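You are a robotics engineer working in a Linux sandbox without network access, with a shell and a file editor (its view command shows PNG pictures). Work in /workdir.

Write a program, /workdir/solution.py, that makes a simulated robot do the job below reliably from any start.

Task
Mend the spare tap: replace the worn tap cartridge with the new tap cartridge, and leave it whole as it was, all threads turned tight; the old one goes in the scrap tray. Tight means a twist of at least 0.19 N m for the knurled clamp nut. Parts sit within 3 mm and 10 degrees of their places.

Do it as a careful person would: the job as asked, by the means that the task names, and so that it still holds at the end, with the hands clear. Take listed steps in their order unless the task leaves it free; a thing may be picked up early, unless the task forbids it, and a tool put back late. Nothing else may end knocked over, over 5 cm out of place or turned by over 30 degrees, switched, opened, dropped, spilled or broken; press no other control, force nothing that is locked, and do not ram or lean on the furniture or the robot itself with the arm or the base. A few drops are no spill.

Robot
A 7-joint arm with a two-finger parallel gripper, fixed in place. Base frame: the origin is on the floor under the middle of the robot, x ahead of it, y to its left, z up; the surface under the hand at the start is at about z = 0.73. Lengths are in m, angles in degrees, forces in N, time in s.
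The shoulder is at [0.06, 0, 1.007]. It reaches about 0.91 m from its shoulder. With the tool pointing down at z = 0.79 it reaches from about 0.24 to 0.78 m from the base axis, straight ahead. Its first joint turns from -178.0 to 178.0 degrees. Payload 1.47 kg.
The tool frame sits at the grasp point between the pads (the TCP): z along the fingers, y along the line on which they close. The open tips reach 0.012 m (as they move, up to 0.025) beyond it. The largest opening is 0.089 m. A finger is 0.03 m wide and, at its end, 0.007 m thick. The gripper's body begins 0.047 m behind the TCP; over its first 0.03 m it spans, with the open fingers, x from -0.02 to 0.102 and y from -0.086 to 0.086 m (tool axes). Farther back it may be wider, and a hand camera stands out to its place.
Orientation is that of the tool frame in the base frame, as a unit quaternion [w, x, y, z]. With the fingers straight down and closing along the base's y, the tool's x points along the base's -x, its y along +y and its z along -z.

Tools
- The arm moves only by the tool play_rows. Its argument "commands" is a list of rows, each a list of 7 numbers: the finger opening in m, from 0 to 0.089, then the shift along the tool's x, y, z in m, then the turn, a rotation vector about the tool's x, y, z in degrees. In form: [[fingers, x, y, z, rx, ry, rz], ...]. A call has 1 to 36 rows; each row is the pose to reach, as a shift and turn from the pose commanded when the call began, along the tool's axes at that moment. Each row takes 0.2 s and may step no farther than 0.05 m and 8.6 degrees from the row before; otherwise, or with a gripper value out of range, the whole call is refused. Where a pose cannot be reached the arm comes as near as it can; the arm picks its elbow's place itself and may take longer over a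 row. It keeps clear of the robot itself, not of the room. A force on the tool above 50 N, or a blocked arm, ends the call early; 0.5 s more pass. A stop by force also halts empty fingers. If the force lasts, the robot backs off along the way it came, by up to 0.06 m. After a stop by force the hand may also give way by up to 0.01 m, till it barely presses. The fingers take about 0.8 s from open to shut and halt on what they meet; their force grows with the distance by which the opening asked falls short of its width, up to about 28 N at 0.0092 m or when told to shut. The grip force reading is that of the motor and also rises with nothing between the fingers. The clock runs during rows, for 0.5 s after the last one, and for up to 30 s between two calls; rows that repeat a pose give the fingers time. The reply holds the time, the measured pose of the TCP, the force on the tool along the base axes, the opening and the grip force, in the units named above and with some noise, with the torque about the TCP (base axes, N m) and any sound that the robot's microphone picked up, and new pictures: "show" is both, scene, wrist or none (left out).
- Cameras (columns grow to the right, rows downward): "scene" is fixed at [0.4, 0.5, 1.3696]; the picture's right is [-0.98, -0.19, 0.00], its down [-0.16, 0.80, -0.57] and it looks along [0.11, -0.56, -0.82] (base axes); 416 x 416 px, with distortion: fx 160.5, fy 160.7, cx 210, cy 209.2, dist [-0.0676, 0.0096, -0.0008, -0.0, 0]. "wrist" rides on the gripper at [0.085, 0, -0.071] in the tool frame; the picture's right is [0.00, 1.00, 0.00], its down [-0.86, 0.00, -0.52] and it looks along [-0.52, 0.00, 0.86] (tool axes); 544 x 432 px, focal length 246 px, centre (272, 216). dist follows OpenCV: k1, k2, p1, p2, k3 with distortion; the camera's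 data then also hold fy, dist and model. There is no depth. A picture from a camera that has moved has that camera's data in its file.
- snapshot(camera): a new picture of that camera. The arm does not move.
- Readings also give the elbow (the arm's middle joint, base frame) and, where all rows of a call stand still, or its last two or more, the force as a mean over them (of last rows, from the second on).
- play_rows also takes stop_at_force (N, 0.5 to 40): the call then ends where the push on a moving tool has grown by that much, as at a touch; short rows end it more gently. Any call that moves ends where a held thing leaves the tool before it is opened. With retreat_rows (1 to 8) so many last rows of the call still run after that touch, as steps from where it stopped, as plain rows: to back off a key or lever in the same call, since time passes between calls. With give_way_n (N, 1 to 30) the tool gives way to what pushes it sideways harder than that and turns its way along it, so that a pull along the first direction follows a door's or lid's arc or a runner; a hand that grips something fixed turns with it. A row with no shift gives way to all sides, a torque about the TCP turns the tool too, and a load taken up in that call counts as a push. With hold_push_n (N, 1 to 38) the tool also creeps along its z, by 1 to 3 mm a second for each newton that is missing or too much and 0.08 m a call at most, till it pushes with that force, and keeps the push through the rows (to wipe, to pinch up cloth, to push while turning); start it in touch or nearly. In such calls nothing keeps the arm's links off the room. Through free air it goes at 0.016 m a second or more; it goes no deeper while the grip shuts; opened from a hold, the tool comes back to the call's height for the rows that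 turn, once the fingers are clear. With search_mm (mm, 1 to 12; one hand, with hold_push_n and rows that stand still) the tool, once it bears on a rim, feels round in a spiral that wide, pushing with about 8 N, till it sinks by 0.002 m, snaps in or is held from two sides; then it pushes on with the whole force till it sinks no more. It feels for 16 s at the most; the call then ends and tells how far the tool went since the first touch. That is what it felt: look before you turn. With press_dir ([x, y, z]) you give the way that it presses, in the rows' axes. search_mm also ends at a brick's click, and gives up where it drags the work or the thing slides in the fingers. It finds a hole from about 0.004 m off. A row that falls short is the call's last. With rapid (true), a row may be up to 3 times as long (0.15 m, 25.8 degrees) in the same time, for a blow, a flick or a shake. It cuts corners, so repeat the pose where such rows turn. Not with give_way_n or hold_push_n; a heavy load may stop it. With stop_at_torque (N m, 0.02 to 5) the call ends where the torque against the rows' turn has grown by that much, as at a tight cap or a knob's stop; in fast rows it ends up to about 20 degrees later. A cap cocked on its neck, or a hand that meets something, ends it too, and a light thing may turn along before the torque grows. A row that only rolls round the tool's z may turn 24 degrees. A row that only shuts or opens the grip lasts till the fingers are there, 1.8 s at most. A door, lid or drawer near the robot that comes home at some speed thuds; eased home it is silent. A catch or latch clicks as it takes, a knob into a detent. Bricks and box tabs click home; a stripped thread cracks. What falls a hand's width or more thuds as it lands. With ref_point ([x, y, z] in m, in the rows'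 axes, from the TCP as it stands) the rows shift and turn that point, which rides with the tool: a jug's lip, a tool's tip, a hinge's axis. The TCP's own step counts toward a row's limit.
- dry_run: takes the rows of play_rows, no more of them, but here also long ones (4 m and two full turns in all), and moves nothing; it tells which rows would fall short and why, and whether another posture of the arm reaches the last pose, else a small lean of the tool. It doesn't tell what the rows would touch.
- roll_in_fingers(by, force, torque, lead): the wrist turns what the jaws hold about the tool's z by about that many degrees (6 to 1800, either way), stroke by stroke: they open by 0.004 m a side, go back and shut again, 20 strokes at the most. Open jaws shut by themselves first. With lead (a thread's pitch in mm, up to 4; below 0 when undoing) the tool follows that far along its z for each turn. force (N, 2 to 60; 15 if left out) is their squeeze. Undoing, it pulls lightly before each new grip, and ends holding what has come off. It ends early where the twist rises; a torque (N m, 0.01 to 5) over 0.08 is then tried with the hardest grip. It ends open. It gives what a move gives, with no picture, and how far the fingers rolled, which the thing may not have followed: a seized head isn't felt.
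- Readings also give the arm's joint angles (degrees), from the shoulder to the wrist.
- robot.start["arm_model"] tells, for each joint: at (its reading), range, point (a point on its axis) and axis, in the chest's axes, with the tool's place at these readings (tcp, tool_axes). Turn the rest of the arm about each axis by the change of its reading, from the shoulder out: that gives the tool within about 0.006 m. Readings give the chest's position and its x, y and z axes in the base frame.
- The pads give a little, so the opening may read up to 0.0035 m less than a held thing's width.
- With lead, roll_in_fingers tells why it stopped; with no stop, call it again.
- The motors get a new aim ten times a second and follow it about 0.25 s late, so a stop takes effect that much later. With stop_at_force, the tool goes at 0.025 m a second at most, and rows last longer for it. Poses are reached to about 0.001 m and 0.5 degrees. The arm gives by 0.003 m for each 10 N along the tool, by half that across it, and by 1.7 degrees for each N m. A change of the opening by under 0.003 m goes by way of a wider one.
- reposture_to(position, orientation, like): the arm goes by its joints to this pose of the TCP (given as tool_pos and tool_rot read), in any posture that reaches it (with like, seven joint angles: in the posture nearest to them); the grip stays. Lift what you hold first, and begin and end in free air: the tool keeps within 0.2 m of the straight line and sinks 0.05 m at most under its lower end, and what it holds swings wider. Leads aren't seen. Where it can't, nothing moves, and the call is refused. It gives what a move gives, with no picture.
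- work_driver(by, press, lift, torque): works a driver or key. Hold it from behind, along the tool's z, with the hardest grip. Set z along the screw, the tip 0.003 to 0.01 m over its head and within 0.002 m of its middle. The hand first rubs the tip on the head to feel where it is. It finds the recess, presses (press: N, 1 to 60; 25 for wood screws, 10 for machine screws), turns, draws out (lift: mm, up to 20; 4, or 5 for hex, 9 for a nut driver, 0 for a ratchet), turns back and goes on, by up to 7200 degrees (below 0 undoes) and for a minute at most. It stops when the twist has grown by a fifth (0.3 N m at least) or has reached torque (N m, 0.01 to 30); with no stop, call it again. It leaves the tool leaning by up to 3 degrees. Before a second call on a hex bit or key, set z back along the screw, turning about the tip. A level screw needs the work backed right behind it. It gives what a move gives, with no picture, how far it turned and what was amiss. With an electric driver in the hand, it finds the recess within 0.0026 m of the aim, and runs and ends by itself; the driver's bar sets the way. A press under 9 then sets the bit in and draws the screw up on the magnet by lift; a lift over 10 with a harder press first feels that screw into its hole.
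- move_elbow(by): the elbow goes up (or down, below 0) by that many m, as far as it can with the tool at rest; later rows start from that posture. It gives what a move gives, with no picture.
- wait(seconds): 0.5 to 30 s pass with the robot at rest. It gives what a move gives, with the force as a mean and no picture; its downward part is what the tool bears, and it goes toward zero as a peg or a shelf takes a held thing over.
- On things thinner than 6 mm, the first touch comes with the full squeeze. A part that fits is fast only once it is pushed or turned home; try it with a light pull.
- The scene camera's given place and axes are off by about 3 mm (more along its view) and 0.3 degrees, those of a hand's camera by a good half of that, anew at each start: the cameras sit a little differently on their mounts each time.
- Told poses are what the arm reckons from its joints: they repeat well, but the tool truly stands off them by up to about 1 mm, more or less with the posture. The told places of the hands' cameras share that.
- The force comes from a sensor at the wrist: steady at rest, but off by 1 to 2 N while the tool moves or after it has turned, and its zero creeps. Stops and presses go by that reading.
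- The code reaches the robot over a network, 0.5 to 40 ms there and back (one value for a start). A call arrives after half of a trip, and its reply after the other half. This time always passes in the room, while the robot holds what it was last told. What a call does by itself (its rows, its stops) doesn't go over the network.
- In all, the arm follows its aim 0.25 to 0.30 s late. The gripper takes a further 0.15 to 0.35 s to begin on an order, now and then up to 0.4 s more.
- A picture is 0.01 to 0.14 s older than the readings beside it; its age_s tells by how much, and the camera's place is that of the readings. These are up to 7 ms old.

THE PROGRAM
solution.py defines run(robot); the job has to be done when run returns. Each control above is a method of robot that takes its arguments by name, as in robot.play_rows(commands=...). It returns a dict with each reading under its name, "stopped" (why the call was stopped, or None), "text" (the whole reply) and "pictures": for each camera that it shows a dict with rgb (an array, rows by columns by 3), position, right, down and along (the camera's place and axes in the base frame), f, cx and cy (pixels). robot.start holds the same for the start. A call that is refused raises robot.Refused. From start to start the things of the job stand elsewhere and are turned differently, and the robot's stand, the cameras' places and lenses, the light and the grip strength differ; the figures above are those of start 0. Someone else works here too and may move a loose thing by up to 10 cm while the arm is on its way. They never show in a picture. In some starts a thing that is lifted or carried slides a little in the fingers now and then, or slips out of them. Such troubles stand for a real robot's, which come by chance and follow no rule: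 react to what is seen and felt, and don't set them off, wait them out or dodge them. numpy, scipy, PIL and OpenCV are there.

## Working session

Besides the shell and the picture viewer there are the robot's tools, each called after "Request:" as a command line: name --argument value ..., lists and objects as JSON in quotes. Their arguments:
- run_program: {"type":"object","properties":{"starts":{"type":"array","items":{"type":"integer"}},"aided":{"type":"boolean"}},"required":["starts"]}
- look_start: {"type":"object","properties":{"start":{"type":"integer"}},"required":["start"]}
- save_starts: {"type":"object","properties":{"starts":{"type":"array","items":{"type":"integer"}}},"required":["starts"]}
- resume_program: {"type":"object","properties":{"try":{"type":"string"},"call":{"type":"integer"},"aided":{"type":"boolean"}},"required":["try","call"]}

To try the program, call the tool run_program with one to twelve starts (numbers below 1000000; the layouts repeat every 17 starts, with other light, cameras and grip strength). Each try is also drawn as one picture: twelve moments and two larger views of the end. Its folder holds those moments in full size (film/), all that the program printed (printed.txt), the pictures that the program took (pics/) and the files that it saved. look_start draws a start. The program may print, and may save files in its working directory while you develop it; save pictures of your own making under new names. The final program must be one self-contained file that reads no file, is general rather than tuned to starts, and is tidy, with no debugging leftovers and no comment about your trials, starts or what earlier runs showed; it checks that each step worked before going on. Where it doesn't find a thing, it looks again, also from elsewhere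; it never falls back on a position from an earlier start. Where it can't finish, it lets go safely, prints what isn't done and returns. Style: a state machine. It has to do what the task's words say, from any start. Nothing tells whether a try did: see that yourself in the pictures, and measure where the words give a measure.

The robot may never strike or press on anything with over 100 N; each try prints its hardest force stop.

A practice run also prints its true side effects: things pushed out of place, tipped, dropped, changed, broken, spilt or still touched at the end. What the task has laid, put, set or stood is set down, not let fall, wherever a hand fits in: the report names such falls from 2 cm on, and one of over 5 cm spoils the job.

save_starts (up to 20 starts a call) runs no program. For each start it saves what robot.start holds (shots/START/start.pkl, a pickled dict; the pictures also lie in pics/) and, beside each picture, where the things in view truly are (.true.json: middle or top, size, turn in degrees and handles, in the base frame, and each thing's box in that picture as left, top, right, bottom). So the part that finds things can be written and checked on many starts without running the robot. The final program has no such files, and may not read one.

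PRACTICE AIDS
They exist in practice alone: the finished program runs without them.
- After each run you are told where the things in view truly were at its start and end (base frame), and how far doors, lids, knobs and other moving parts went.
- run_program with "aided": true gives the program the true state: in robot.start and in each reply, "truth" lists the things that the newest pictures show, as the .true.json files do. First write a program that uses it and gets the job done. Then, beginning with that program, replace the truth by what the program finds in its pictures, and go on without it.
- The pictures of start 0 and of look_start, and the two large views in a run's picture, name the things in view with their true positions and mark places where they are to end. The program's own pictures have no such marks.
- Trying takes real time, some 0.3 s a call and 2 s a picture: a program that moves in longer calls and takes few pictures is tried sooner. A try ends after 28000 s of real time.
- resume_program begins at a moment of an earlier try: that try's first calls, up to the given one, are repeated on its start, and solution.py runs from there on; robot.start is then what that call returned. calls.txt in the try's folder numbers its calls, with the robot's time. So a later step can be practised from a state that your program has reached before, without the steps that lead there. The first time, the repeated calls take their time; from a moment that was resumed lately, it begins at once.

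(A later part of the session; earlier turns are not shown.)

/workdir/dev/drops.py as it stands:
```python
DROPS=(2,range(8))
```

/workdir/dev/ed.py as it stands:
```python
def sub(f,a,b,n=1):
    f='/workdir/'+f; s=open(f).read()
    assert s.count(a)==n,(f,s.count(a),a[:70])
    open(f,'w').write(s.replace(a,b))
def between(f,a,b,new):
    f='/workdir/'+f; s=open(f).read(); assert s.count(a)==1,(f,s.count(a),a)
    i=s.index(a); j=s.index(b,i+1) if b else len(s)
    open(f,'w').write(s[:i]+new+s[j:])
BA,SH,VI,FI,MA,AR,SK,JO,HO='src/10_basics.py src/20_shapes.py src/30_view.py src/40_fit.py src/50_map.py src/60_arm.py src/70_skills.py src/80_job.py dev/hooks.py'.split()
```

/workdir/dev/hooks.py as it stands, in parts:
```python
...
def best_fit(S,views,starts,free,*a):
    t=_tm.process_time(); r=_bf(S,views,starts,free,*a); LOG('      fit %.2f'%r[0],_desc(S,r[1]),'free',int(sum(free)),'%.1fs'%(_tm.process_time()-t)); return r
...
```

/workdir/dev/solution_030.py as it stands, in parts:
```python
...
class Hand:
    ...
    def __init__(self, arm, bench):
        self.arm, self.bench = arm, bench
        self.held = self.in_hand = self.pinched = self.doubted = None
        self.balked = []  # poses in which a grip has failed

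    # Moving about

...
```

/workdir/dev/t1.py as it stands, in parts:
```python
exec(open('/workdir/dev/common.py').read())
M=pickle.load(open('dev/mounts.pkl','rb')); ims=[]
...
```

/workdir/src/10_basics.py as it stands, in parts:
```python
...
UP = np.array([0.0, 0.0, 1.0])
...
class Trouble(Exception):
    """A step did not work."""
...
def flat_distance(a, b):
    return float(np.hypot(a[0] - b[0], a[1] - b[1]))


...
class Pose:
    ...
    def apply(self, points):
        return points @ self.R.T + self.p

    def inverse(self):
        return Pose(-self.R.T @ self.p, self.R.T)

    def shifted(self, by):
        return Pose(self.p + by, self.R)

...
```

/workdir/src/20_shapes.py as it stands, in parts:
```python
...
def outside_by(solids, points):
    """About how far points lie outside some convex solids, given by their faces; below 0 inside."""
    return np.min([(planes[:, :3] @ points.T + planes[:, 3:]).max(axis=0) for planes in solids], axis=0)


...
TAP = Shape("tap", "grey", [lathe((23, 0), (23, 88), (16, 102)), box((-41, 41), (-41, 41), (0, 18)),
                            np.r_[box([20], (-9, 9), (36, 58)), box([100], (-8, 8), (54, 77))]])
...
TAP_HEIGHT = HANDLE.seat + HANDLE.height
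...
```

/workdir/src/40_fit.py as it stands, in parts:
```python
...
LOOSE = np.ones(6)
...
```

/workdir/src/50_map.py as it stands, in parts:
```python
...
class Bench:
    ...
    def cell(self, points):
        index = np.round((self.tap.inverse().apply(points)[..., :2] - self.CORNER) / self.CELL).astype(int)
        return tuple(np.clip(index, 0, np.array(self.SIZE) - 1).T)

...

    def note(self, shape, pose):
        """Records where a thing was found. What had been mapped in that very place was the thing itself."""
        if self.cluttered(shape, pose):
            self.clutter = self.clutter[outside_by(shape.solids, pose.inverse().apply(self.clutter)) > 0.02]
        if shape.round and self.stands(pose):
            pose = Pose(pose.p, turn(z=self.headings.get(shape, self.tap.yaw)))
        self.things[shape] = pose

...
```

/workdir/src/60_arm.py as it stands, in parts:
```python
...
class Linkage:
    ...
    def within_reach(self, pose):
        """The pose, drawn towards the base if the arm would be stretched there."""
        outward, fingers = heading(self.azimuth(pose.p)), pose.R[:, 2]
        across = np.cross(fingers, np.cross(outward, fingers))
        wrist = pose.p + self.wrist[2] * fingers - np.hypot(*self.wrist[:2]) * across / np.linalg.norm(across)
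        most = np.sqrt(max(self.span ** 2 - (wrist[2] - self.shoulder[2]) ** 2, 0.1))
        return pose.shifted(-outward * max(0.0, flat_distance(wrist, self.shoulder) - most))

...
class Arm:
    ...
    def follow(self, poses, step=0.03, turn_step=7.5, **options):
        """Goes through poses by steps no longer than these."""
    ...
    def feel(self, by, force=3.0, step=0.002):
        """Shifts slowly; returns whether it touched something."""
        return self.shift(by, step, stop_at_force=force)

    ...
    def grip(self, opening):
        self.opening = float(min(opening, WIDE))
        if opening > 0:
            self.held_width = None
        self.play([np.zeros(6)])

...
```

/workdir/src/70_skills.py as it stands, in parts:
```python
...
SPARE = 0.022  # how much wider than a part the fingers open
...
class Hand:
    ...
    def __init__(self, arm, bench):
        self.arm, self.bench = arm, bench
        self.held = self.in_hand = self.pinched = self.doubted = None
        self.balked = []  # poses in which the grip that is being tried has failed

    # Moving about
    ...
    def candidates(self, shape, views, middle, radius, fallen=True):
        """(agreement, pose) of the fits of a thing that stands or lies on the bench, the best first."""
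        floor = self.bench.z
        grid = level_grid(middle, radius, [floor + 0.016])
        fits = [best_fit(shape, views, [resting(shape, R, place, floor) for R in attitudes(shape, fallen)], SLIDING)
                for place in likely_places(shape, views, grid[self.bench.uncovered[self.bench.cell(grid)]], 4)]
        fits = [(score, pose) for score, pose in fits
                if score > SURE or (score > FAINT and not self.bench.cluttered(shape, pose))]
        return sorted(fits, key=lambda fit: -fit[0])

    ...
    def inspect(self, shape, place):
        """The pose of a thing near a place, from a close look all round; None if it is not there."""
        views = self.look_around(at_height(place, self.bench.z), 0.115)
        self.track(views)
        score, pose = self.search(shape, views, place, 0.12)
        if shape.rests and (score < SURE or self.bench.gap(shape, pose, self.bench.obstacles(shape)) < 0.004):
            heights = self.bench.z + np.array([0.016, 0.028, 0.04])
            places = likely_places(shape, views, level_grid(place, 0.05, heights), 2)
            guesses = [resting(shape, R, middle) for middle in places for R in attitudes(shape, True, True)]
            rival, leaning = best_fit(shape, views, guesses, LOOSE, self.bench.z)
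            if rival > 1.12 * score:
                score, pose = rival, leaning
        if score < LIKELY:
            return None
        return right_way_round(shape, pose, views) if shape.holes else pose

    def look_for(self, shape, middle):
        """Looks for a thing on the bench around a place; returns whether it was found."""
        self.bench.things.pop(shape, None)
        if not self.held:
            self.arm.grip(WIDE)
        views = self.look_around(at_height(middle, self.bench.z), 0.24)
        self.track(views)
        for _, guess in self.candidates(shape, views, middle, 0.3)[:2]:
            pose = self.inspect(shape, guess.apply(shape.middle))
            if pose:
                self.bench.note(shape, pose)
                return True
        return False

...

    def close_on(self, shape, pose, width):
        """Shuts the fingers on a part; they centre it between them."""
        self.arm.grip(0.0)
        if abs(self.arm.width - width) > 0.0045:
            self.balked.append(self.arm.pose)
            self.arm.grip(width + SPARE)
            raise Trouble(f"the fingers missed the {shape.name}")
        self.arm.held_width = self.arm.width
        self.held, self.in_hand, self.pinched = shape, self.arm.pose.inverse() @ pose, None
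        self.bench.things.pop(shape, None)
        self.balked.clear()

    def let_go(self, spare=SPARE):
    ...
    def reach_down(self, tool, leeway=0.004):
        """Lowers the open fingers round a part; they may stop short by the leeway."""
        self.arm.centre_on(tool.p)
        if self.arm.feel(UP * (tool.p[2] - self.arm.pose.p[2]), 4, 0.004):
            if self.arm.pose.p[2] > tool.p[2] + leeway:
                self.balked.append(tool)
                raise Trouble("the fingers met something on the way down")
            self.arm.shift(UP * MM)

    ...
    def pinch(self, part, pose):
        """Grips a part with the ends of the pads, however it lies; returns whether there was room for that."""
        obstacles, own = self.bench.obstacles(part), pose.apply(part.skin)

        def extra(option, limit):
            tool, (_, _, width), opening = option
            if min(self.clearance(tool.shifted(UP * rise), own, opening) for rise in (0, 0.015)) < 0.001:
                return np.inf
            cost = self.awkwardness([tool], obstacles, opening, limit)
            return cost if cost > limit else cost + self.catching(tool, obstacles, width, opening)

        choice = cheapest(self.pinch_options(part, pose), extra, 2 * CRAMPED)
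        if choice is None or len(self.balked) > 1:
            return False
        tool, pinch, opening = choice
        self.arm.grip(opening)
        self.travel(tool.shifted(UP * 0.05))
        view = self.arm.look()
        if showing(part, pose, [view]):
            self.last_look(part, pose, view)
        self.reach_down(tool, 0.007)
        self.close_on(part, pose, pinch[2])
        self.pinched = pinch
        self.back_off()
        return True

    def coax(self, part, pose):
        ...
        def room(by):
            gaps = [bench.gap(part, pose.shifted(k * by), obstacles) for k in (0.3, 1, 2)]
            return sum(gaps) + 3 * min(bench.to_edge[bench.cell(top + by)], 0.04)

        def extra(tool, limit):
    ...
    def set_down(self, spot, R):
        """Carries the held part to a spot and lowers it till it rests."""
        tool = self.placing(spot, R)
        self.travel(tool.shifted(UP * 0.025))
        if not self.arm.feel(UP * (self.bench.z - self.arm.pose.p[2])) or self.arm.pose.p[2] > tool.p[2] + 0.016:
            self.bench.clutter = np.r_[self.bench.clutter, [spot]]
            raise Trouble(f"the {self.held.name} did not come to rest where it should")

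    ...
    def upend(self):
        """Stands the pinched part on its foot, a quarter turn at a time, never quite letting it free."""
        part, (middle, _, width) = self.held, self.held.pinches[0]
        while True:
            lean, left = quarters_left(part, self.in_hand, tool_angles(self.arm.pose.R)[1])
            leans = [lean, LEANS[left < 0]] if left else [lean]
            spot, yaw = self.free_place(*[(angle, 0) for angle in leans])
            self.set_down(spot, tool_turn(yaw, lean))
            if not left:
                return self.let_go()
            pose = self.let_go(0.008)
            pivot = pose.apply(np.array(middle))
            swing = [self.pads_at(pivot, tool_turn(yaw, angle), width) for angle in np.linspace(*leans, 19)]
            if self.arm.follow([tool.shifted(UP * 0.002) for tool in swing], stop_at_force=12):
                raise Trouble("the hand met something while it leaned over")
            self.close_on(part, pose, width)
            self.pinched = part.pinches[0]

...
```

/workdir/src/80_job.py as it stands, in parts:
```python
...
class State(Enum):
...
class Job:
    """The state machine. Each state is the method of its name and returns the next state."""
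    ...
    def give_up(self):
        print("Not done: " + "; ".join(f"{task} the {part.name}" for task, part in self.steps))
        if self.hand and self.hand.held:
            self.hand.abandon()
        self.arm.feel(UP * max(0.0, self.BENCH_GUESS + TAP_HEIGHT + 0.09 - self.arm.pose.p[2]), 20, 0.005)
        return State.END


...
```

```bash
cd /workdir; cat > /tmp/e.py <<'EOF'
import sys; sys.path.insert(0,'/workdir/dev')
from ed import *
sub(SK,'''        self.balked = []  # poses in which the grip that is being tried has failed
''','''        self.balked = []  # poses in which a grip has failed
        self.misses = 0  # since the last good grip
''')
sub(SK,'''    def close_on(self, shape, pose, width):''','''    def balk(self, tool, why):
        """Notes a pose that is not to be tried again; returns the trouble to raise."""
        self.balked.append(tool)
        self.misses += 1
        return Trouble(why)

    def close_on(self, shape, pose, width):''')
sub(SK,'''            self.balked.append(self.arm.pose)
            self.arm.grip(width + SPARE)
            raise Trouble(f"the fingers missed the {shape.name}")
        self.arm.held_width = self.arm.width
''','''            self.arm.grip(width + SPARE)
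            raise self.balk(self.arm.pose, f"the fingers missed the {shape.name}")
        self.arm.held_width, self.misses = self.arm.width, 0
''')
sub(SK,'''        self.bench.things.pop(shape, None)
        self.balked.clear()
''','''        self.bench.things.pop(shape, None)
''')
sub(SK,'''                self.balked.append(tool)
                raise Trouble("the fingers met something on the way down")
''','''                raise self.balk(tool, "the fingers met something on the way down")
''')
sub(SK,'len(self.balked) > 1','self.misses > 1')
sub(SK,'        self.balked.clear()\n','        self.misses = 0\n')
sub(SK,'raise Trouble("the hand met something while it leaned over")','raise self.balk(swing[-1], "the hand met something while it leaned over")')
sub(SK,'''            return sum(gaps) + 3 * min(bench.to_edge[bench.cell(top + by)], 0.04)
''','''            reach = flat_distance(top + by, self.arm.linkage.shoulder)
            return sum(gaps) + 3 * min(bench.to_edge[bench.cell(top + by)], 0.04) - max(reach, 0.6)
''')
sub(SK,'''        """Carries the held part to a spot and lowers it till it rests."""''','''        """Carries the held part to a spot and lowers it till it rests; the touch tells how far it has slid."""''')
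sub(SK,'''        if not self.arm.feel(UP * (self.bench.z - self.arm.pose.p[2])) or self.arm.pose.p[2] > tool.p[2] + 0.016:
''','''        touched = self.arm.feel(UP * (self.bench.z - self.arm.pose.p[2]))
        early = self.arm.pose.p[2] - tool.p[2]
        self.in_hand = self.in_hand.shifted(R.T @ UP * -early)
        if not touched or early > 0.016:
''')
sub(MA,'''    def note(self, shape, pose):''','''    def discounted(self, shape, score, pose):
        """A fit, which counts for less if it lies inside the tap: the tap's own colours may have made it."""
        middle = None if pose is None else (self.tap.inverse() @ pose).apply(shape.middle[None])
        return (0.6 * score if pose and outside_by(TAP.solids, middle)[0] < 0 else score), pose

    def note(self, shape, pose):''')
sub(MA,'''        middle = None if pose is None else (self.tap.inverse() @ pose).apply(shape.middle[None])
        return (0.6 * score if pose and outside_by(TAP.solids, middle)[0] < 0 else score), pose
''','''        if pose and outside_by(TAP.solids, (self.tap.inverse() @ pose).apply(shape.middle[None]))[0] < 0:
            score *= 0.6
        return score, pose
''')
sub(SK,'''        fits = [(score, pose) for score, pose in fits
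''','''        fits = [(score, pose) for score, pose in (self.bench.discounted(shape, *fit) for fit in fits)
''')
sub(SK,'rival, leaning = best_fit(shape, views, guesses, LOOSE, self.bench.z)','rival, leaning = self.bench.discounted(shape, *best_fit(shape, views, guesses, LOOSE, self.bench.z))')
sub(JO,'''        self.arm.feel(UP * max(0.0, self.BENCH_GUESS + TAP_HEIGHT + 0.09 - self.arm.pose.p[2]), 20, 0.005)
''','''        above = self.arm.pose.shifted(UP * max(0.0, self.BENCH_GUESS + TAP_HEIGHT + 0.09 - self.arm.pose.p[2]))
        self.arm.follow([self.arm.linkage.within_reach(above)], 0.005, stop_at_force=20)
''')
EOF
python /tmp/e.py; dev/build dev/hooks.py dev/drops.py; awk 'length>120{print FILENAME": "FNR}' src/*.py; awk '/DROP/{n++} n>=2' runs/033_start96/log.txt | grep -m3 -B2 "^== STAND_UP" | grep fit | cut -c1-120
```

```text
      fit 0.35 cover 551.1 651.2 763.8 yaw -39 tilt 68 | err -8.9 337.2 745.8 yaw -18 truetilt 180 free 6 0.1s
      fit 0.29 cover 533.2 667.0 746.7 yaw 76 tilt 88 | err -26.8 353.0 728.7 yaw 97 truetilt 180 free 6 0.8s
      fit 0.40 cover 569.9 661.9 751.6 yaw -19 tilt 83 | err 9.9 347.9 733.6 yaw 2 truetilt 180 free 6 0.9s
```

```bash
cd /workdir; cat > /tmp/short.py <<'EOF'
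_at=Job.after_trouble
Job.after_trouble=lambda s,st,t: State.END if isinstance(t,Lost) or SPY.n>700 else _at(s,st,t)
EOF
dev/build dev/hooks.py dev/drops.py /tmp/short.py
```

```text
(no output)
```

Request:
run_program --starts '[94,114,115,116,117,118,119,120,121,122]' --aided true

```text
start 94: the program ran to its end; ended at 767 s after 343 calls; force stops 0; side effects: none; picture: runs/034_start94/film.png
truly, at the start (base frame, m): tap cartridge middle [0.382, 0.346, 0.764], turned -109.0 degrees; tap cover middle [0.435, 0.45, 0.836], turned -90.0 degrees; tap handle middle [0.406, 0.45, 0.873], turned -90.0 degrees; scrap top [0.648, 0.132, 0.734], turned -107.0 degrees; pump barrel middle [0.375, 0.065, 0.792], turned 0.0 degrees; valve ball middle [0.375, 0.014, 0.761], turned 0.0 degrees; pump piston middle [0.375, -0.07, 0.759], turned 0.0 degrees; pump spring middle [0.375, -0.026, 0.749], turned 0.0 degrees; drying block middle [0.375, -0.001, 0.752], turned 90.0 degrees; dispenser jar middle [0.4, -0.17, 0.782], turned -90.0 degrees; pump head middle [0.47, -0.026, 0.741], turned 0.0 degrees; dispenser leaflet middle [0.629, -0.17, 0.863], turned -90.0 degrees; jar gasket middle [0.375, -0.265, 0.734], turned 0.0 degrees
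truly, at the end (base frame, m): tap cartridge middle [0.377, 0.432, 0.742], turned 26.0 degrees; knurled clamp nut middle [0.414, 0.54, 0.743], turned -47.0 degrees; tap cover middle [0.426, 0.231, 0.748], turned -90.0 degrees; tap handle middle [0.448, 0.31, 0.743], turned -147.0 degrees; worn tap cartridge middle [0.631, 0.122, 0.768], turned 49.0 degrees; scrap top [0.648, 0.132, 0.734], turned -107.0 degrees; pump barrel middle [0.375, 0.065, 0.792], turned 0.0 degrees; valve ball middle [0.375, 0.014, 0.761], turned 0.0 degrees; drying block middle [0.375, -0.001, 0.752], turned 90.0 degrees; pump spring middle [0.375, -0.026, 0.749], turned 0.0 degrees; pump head middle [0.47, -0.026, 0.741], turned 0.0 degrees; dispenser jar middle [0.4, -0.17, 0.782], turned -90.0 degrees; scrap tray middle [0.648, 0.132, 0.742], turned -107.0 degrees; dispenser leaflet middle [0.629, -0.17, 0.863], turned -90.0 degrees; jar gasket middle [0.375, -0.265, 0.734], turned 0.0 degrees; tap leaflet middle [0.606, 0.429, 0.863], turned -82.0 degrees
PUT_ASIDE: it slipped out of the fingers
SEAT: it slipped out of the fingers
STAND_UP: the new cartridge is no longer where it was seen
LOCATE: the new cartridge is nowhere to be seen

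start 114: the program ran to its end; ended at 526 s after 257 calls; force stops 0; side effects: tr cartridge on the floor; picture: runs/034_start114/film.png
truly, at the start (base frame, m): tap cartridge middle [0.436, 0.273, 0.764], turned -156.0 degrees; tap cover middle [0.535, 0.35, 0.836], turned -90.0 degrees; tap handle middle [0.506, 0.35, 0.873], turned -90.0 degrees; scrap top [0.64, 0.035, 0.734], turned -91.0 degrees; pump barrel middle [0.475, -0.035, 0.792], turned 0.0 degrees; valve ball middle [0.475, -0.086, 0.761], turned 0.0 degrees; drying block middle [0.475, -0.101, 0.752], turned 90.0 degrees; pump spring middle [0.475, -0.126, 0.749], turned 0.0 degrees; pump piston middle [0.475, -0.17, 0.759], turned 0.0 degrees; pump head middle [0.57, -0.126, 0.741], turned 0.0 degrees; dispenser jar middle [0.5, -0.27, 0.782], turned -90.0 degrees; scrap tray middle [0.64, 0.035, 0.742], turned -91.0 degrees
truly, at the end (base frame, m): tap cartridge middle [-0.027, 0.294, 0.011], turned 107.0 degrees; knurled clamp nut middle [0.564, 0.131, 0.743], turned -33.0 degrees; tap cover middle [0.535, 0.201, 0.748], turned -70.0 degrees; tap handle middle [0.508, 0.273, 0.743], turned -88.0 degrees; worn tap cartridge middle [0.636, 0.034, 0.768], turned -90.0 degrees; scrap top [0.64, 0.035, 0.734], turned -91.0 degrees; pump barrel middle [0.475, -0.035, 0.792], turned 0.0 degrees; valve ball middle [0.475, -0.086, 0.761], turned 0.0 degrees; drying block middle [0.475, -0.101, 0.752], turned 90.0 degrees; pump spring middle [0.475, -0.126, 0.749], turned 0.0 degrees; pump head middle [0.57, -0.126, 0.741], turned 0.0 degrees; pump piston middle [0.475, -0.17, 0.759], turned 0.0 degrees; scrap tray middle [0.64, 0.035, 0.742], turned -91.0 degrees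; dispenser jar middle [0.5, -0.27, 0.782], turned -90.0 degrees; dispenser leaflet middle [0.729, -0.27, 0.863], turned -90.0 degrees
PUT_ASIDE: it slipped out of the fingers
SEAT: it slipped out of the fingers
LOCATE: the new cartridge is nowhere to be seen

start 115: the program ran to its end; ended at 558 s after 272 calls; force stops 0; side effects: tr nut on the floor; picture: runs/034_start115/film.png
truly, at the start (base frame, m): tap cartridge middle [0.534, 0.113, 0.764], turned 150.0 degrees; tap cover middle [0.585, 0.35, 0.836], turned -90.0 degrees; tap handle middle [0.556, 0.35, 0.873], turned -90.0 degrees; scrap top [0.648, 0.079, 0.734], turned -93.0 degrees; pump barrel middle [0.525, -0.035, 0.792], turned 0.0 degrees; valve ball middle [0.525, -0.086, 0.761], turned 0.0 degrees; pump piston middle [0.525, -0.17, 0.759], turned 0.0 degrees; pump spring middle [0.525, -0.126, 0.749], turned 0.0 degrees; drying block middle [0.525, -0.101, 0.752], turned 90.0 degrees; dispenser jar middle [0.55, -0.27, 0.782], turned -90.0 degrees; pump head middle [0.62, -0.126, 0.741], turned 0.0 degrees; jar gasket middle [0.525, -0.365, 0.734], turned 0.0 degrees; dispenser leaflet middle [0.779, -0.27, 0.863], turned -90.0 degrees; scrap tray middle [0.648, 0.079, 0.742], turned -93.0 degrees
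truly, at the end (base frame, m): tap cartridge middle [0.583, 0.35, 0.842], turned -88.0 degrees; tap cover middle [0.525, 0.181, 0.748], turned -71.0 degrees; tap handle middle [0.615, 0.216, 0.743], turned -134.0 degrees; worn tap cartridge middle [0.645, 0.08, 0.768], turned -90.0 degrees; scrap top [0.648, 0.079, 0.734], turned -93.0 degrees; pump barrel middle [0.525, -0.035, 0.792], turned 0.0 degrees; valve ball middle [0.525, -0.086, 0.761], turned 0.0 degrees; drying block middle [0.525, -0.101, 0.752], turned 90.0 degrees; pump spring middle [0.525, -0.126, 0.749], turned 0.0 degrees; pump head middle [0.62, -0.126, 0.741], turned 0.0 degrees; pump piston middle [0.525, -0.17, 0.759], turned 0.0 degrees; scrap tray middle [0.648, 0.079, 0.742], turned -93.0 degrees; dispenser jar middle [0.55, -0.27, 0.782], turned -90.0 degrees; dispenser leaflet middle [0.779, -0.27, 0.863], turned -90.0 degrees; jar gasket middle [0.525, -0.365, 0.734], turned 0.0 degrees
SEAT: it slipped out of the fingers
LOCATE: the clamp nut is nowhere to be seen

start 116: the program ran to its end; ended at 718 s after 314 calls; force stops 0; side effects: none; picture: runs/034_start116/film.png
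truly, at the start (base frame, m): tap cartridge middle [0.444, 0.227, 0.764], turned -126.0 degrees; tap cover middle [0.485, 0.35, 0.836], turned -90.0 degrees; tap handle middle [0.456, 0.35, 0.873], turned -90.0 degrees; scrap top [0.603, 0.053, 0.734], turned -100.0 degrees
truly, at the end (base frame, m): tap cartridge middle [0.444, 0.227, 0.764], turned -126.0 degrees; knurled clamp nut middle [0.473, 0.071, 0.743], turned 43.0 degrees; tap cover middle [0.466, 0.441, 0.748], turned -50.0 degrees; tap handle middle [0.476, 0.167, 0.743], turned 173.0 degrees; scrap top [0.603, 0.053, 0.734], turned -100.0 degrees; pump barrel middle [0.425, -0.035, 0.792], turned 0.0 degrees; drying block middle [0.425, -0.101, 0.752], turned 90.0 degrees; pump spring middle [0.425, -0.126, 0.749], turned 0.0 degrees; pump head middle [0.52, -0.126, 0.741], turned 0.0 degrees; pump piston middle [0.425, -0.17, 0.759], turned 0.0 degrees; scrap tray middle [0.603, 0.053, 0.742], turned -100.0 degrees; dispenser jar middle [0.45, -0.27, 0.782], turned -90.0 degrees; dispenser leaflet middle [0.679, -0.27, 0.863], turned -90.0 degrees; jar gasket middle [0.425, -0.365, 0.734], turned 0.0 degrees
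PUT_ASIDE: it slipped out of the fingers
SCRAP: it slipped out of the fingers
LOCATE: the worn cartridge is nowhere to be seen

start 117: the program ran to its end; ended at 406 s after 184 calls; force stops 0; side effects: tr handle on the floor; picture: runs/034_start117/film.png
truly, at the start (base frame, m): tap cartridge middle [0.388, 0.258, 0.764], turned -106.0 degrees; tap cover middle [0.385, 0.35, 0.836], turned -90.0 degrees; tap handle middle [0.356, 0.35, 0.873], turned -90.0 degrees; scrap top [0.483, 0.063, 0.734], turned -119.0 degrees
truly, at the end (base frame, m): tap cartridge middle [0.388, 0.258, 0.764], turned -106.0 degrees; tap cover middle [0.385, 0.35, 0.836], turned -90.0 degrees; tap handle middle [-0.001, 0.404, 0.013], turned 47.0 degrees; scrap top [0.483, 0.063, 0.734], turned -119.0 degrees; scrap tray middle [0.483, 0.063, 0.742], turned -119.0 degrees; tap leaflet middle [0.583, 0.374, 0.863], turned -92.0 degrees; pump barrel middle [0.325, -0.035, 0.792], turned 0.0 degrees; pump head middle [0.42, -0.126, 0.741], turned 0.0 degrees; drying block middle [0.325, -0.101, 0.752], turned 90.0 degrees; pump piston middle [0.325, -0.17, 0.759], turned 0.0 degrees
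PUT_ASIDE: it slipped out of the fingers
LOCATE: the handle is nowhere to be seen

start 118: the program ran to its end; ended at 607 s after 265 calls; force stops 0; side effects: none; picture: runs/034_start118/film.png
truly, at the start (base frame, m): tap cartridge middle [0.405, 0.449, 0.764], turned 13.0 degrees; tap cover middle [0.485, 0.5, 0.836], turned -90.0 degrees; tap handle middle [0.456, 0.5, 0.873], turned -90.0 degrees; scrap top [0.453, 0.275, 0.734], turned 28.0 degrees; scrap tray middle [0.453, 0.275, 0.742], turned 28.0 degrees; tap leaflet middle [0.644, 0.398, 0.863], turned -94.0 degrees
truly, at the end (base frame, m): tap cartridge middle [0.405, 0.449, 0.764], turned 13.0 degrees; knurled clamp nut middle [0.483, 0.332, 0.75], turned 154.0 degrees; tap cover middle [0.426, 0.59, 0.748], turned -50.0 degrees; tap handle middle [0.467, 0.396, 0.743], turned 85.0 degrees; worn tap cartridge middle [0.483, 0.5, 0.842], turned -86.0 degrees; scrap top [0.441, 0.275, 0.734], turned 35.0 degrees; tap leaflet middle [0.644, 0.398, 0.863], turned -94.0 degrees; scrap tray middle [0.441, 0.275, 0.742], turned 35.0 degrees; pump barrel middle [0.425, 0.115, 0.792], turned 0.0 degrees; drying block middle [0.425, 0.049, 0.752], turned 90.0 degrees; pump head middle [0.52, 0.024, 0.741], turned 0.0 degrees; pump piston middle [0.425, -0.02, 0.759], turned 0.0 degrees
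PULL_OFF: it slipped out of the fingers
PUT_ASIDE: it slipped out of the fingers
STAND_UP: there is no room to put the clamp nut down
STAND_UP: there is no room to put the clamp nut down
STAND_UP: there is no room to put the clamp nut down
STAND_UP: there is no room to put the clamp nut down
STAND_UP: there is no room to put the clamp nut down
STAND_UP: there is no room to put the clamp nut down
STAND_UP: there is no room to put the clamp nut down
STAND_UP: there is no room to put the clamp nut down
STAND_UP: there is no room to put the clamp nut down
STAND_UP: there is no room to put the clamp nut down
Not done: take off the clamp nut; scrap the worn cartridge; fit the new cartridge; fit the clamp nut; fit the cover; fit the handle

start 119: the program ran to its end; ended at 982 s after 469 calls; force stops 0; side effects: none; picture: runs/034_start119/film.png
truly, at the start (base frame, m): tap cartridge middle [0.358, 0.536, 0.764], turned -17.0 degrees; tap cover middle [0.385, 0.45, 0.836], turned -90.0 degrees; tap handle middle [0.356, 0.45, 0.873], turned -90.0 degrees; scrap top [0.538, 0.146, 0.734], turned -62.0 degrees; tap leaflet middle [0.568, 0.497, 0.863], turned -88.0 degrees; pump barrel middle [0.325, 0.065, 0.792], turned 0.0 degrees; scrap tray middle [0.538, 0.146, 0.742], turned -62.0 degrees
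truly, at the end (base frame, m): tap cover middle [0.385, 0.45, 0.836], turned 10.0 degrees; tap handle middle [0.356, 0.45, 0.873], turned -90.0 degrees; worn tap cartridge middle [0.536, 0.146, 0.768], turned -90.0 degrees; scrap top [0.538, 0.146, 0.734], turned -62.0 degrees; tap leaflet middle [0.568, 0.497, 0.863], turned -88.0 degrees
SEAT: it slipped out of the fingers
The clamp nut is tight: it took 0.33 N m.
SEAT: it slipped out of the fingers
The tap is mended and the worn cartridge is in the scrap tray.

start 120: the program ran to its end; ended at 912 s after 426 calls; force stops 0; side effects: none; picture: runs/034_start120/film.png
truly, at the start (base frame, m): tap cartridge middle [0.493, 0.181, 0.764], turned -3.0 degrees; tap cover middle [0.485, 0.3, 0.836], turned -90.0 degrees; tap handle middle [0.456, 0.3, 0.873], turned -90.0 degrees; scrap top [0.556, 0.009, 0.734], turned -109.0 degrees
truly, at the end (base frame, m): tap cover middle [0.485, 0.3, 0.836], turned -90.0 degrees; tap handle middle [0.456, 0.3, 0.873], turned -91.0 degrees; worn tap cartridge middle [0.553, 0.008, 0.768], turned -90.0 degrees; scrap top [0.556, 0.009, 0.734], turned -109.0 degrees; tap leaflet middle [0.658, 0.301, 0.863], turned -90.0 degrees
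SEAT: it slipped out of the fingers
The clamp nut is tight: it took 0.35 N m.
SEAT: it slipped out of the fingers
The tap is mended and the worn cartridge is in the scrap tray.

start 121: the program ran to its end; ended at 1110 s after 506 calls; force stops 0; side effects: none; picture: runs/034_start121/film.png
truly, at the start (base frame, m): tap cartridge middle [0.462, -0.048, 0.764], turned 115.0 degrees; tap cover middle [0.661, 0.046, 0.836], turned -135.0 degrees; tap handle middle [0.641, 0.067, 0.873], turned -135.0 degrees; scrap top [0.477, -0.22, 0.734], turned -142.0 degrees; pump barrel middle [0.347, -0.184, 0.792], turned -45.0 degrees; valve ball middle [0.311, -0.22, 0.761], turned -45.0 degrees; drying block middle [0.3, -0.23, 0.752], turned 45.0 degrees; scrap tray middle [0.477, -0.22, 0.742], turned -142.0 degrees; pump spring middle [0.282, -0.248, 0.749], turned -45.0 degrees; pump piston middle [0.251, -0.279, 0.759], turned -45.0 degrees; pump head middle [0.349, -0.315, 0.741], turned -45.0 degrees
truly, at the end (base frame, m): tap cover middle [0.661, 0.046, 0.836], turned 6.0 degrees; tap handle middle [0.641, 0.067, 0.873], turned -135.0 degrees; worn tap cartridge middle [0.475, -0.219, 0.768], turned -135.0 degrees; scrap top [0.477, -0.22, 0.734], turned -142.0 degrees; tap leaflet middle [0.78, -0.073, 0.863], turned -137.0 degrees
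The clamp nut is tight: it took 0.45 N m.
SEAT: it slipped out of the fingers
SEAT: it slipped out of the fingers
The tap is mended and the worn cartridge is in the scrap tray.

start 122: the program ran to its end; ended at 856 s after 435 calls; force stops 0; side effects: none; picture: runs/034_start122/film.png
truly, at the start (base frame, m): tap cartridge middle [0.472, 0.154, 0.764], turned 46.0 degrees; tap cover middle [0.535, 0.35, 0.836], turned -90.0 degrees; tap handle middle [0.506, 0.35, 0.873], turned -90.0 degrees; scrap top [0.649, 0.017, 0.734], turned -79.0 degrees; tap leaflet middle [0.69, 0.322, 0.863], turned -93.0 degrees; pump barrel middle [0.475, -0.035, 0.792], turned 0.0 degrees
truly, at the end (base frame, m): tap cover middle [0.535, 0.35, 0.836], turned -85.0 degrees; tap handle middle [0.506, 0.35, 0.873], turned -90.0 degrees; worn tap cartridge middle [0.648, 0.017, 0.768], turned 170.0 degrees; scrap top [0.649, 0.017, 0.734], turned -79.0 degrees; tap leaflet middle [0.69, 0.322, 0.863], turned -93.0 degrees
SEAT: it slipped out of the fingers
SEAT: it slipped out of the fingers
The clamp nut is tight: it took 0.38 N m.
The tap is mended and the worn cartridge is in the scrap tray.
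```

```bash
cd /workdir; ls; wc -l src/*.py
```

```text
dev
pics
runs
shots
solution.py
src
start0
  105 src/10_basics.py
  151 src/20_shapes.py
   91 src/30_view.py
  245 src/40_fit.py
  187 src/50_map.py
  191 src/60_arm.py
  467 src/70_skills.py
  406 src/80_job.py
 1843 total
```

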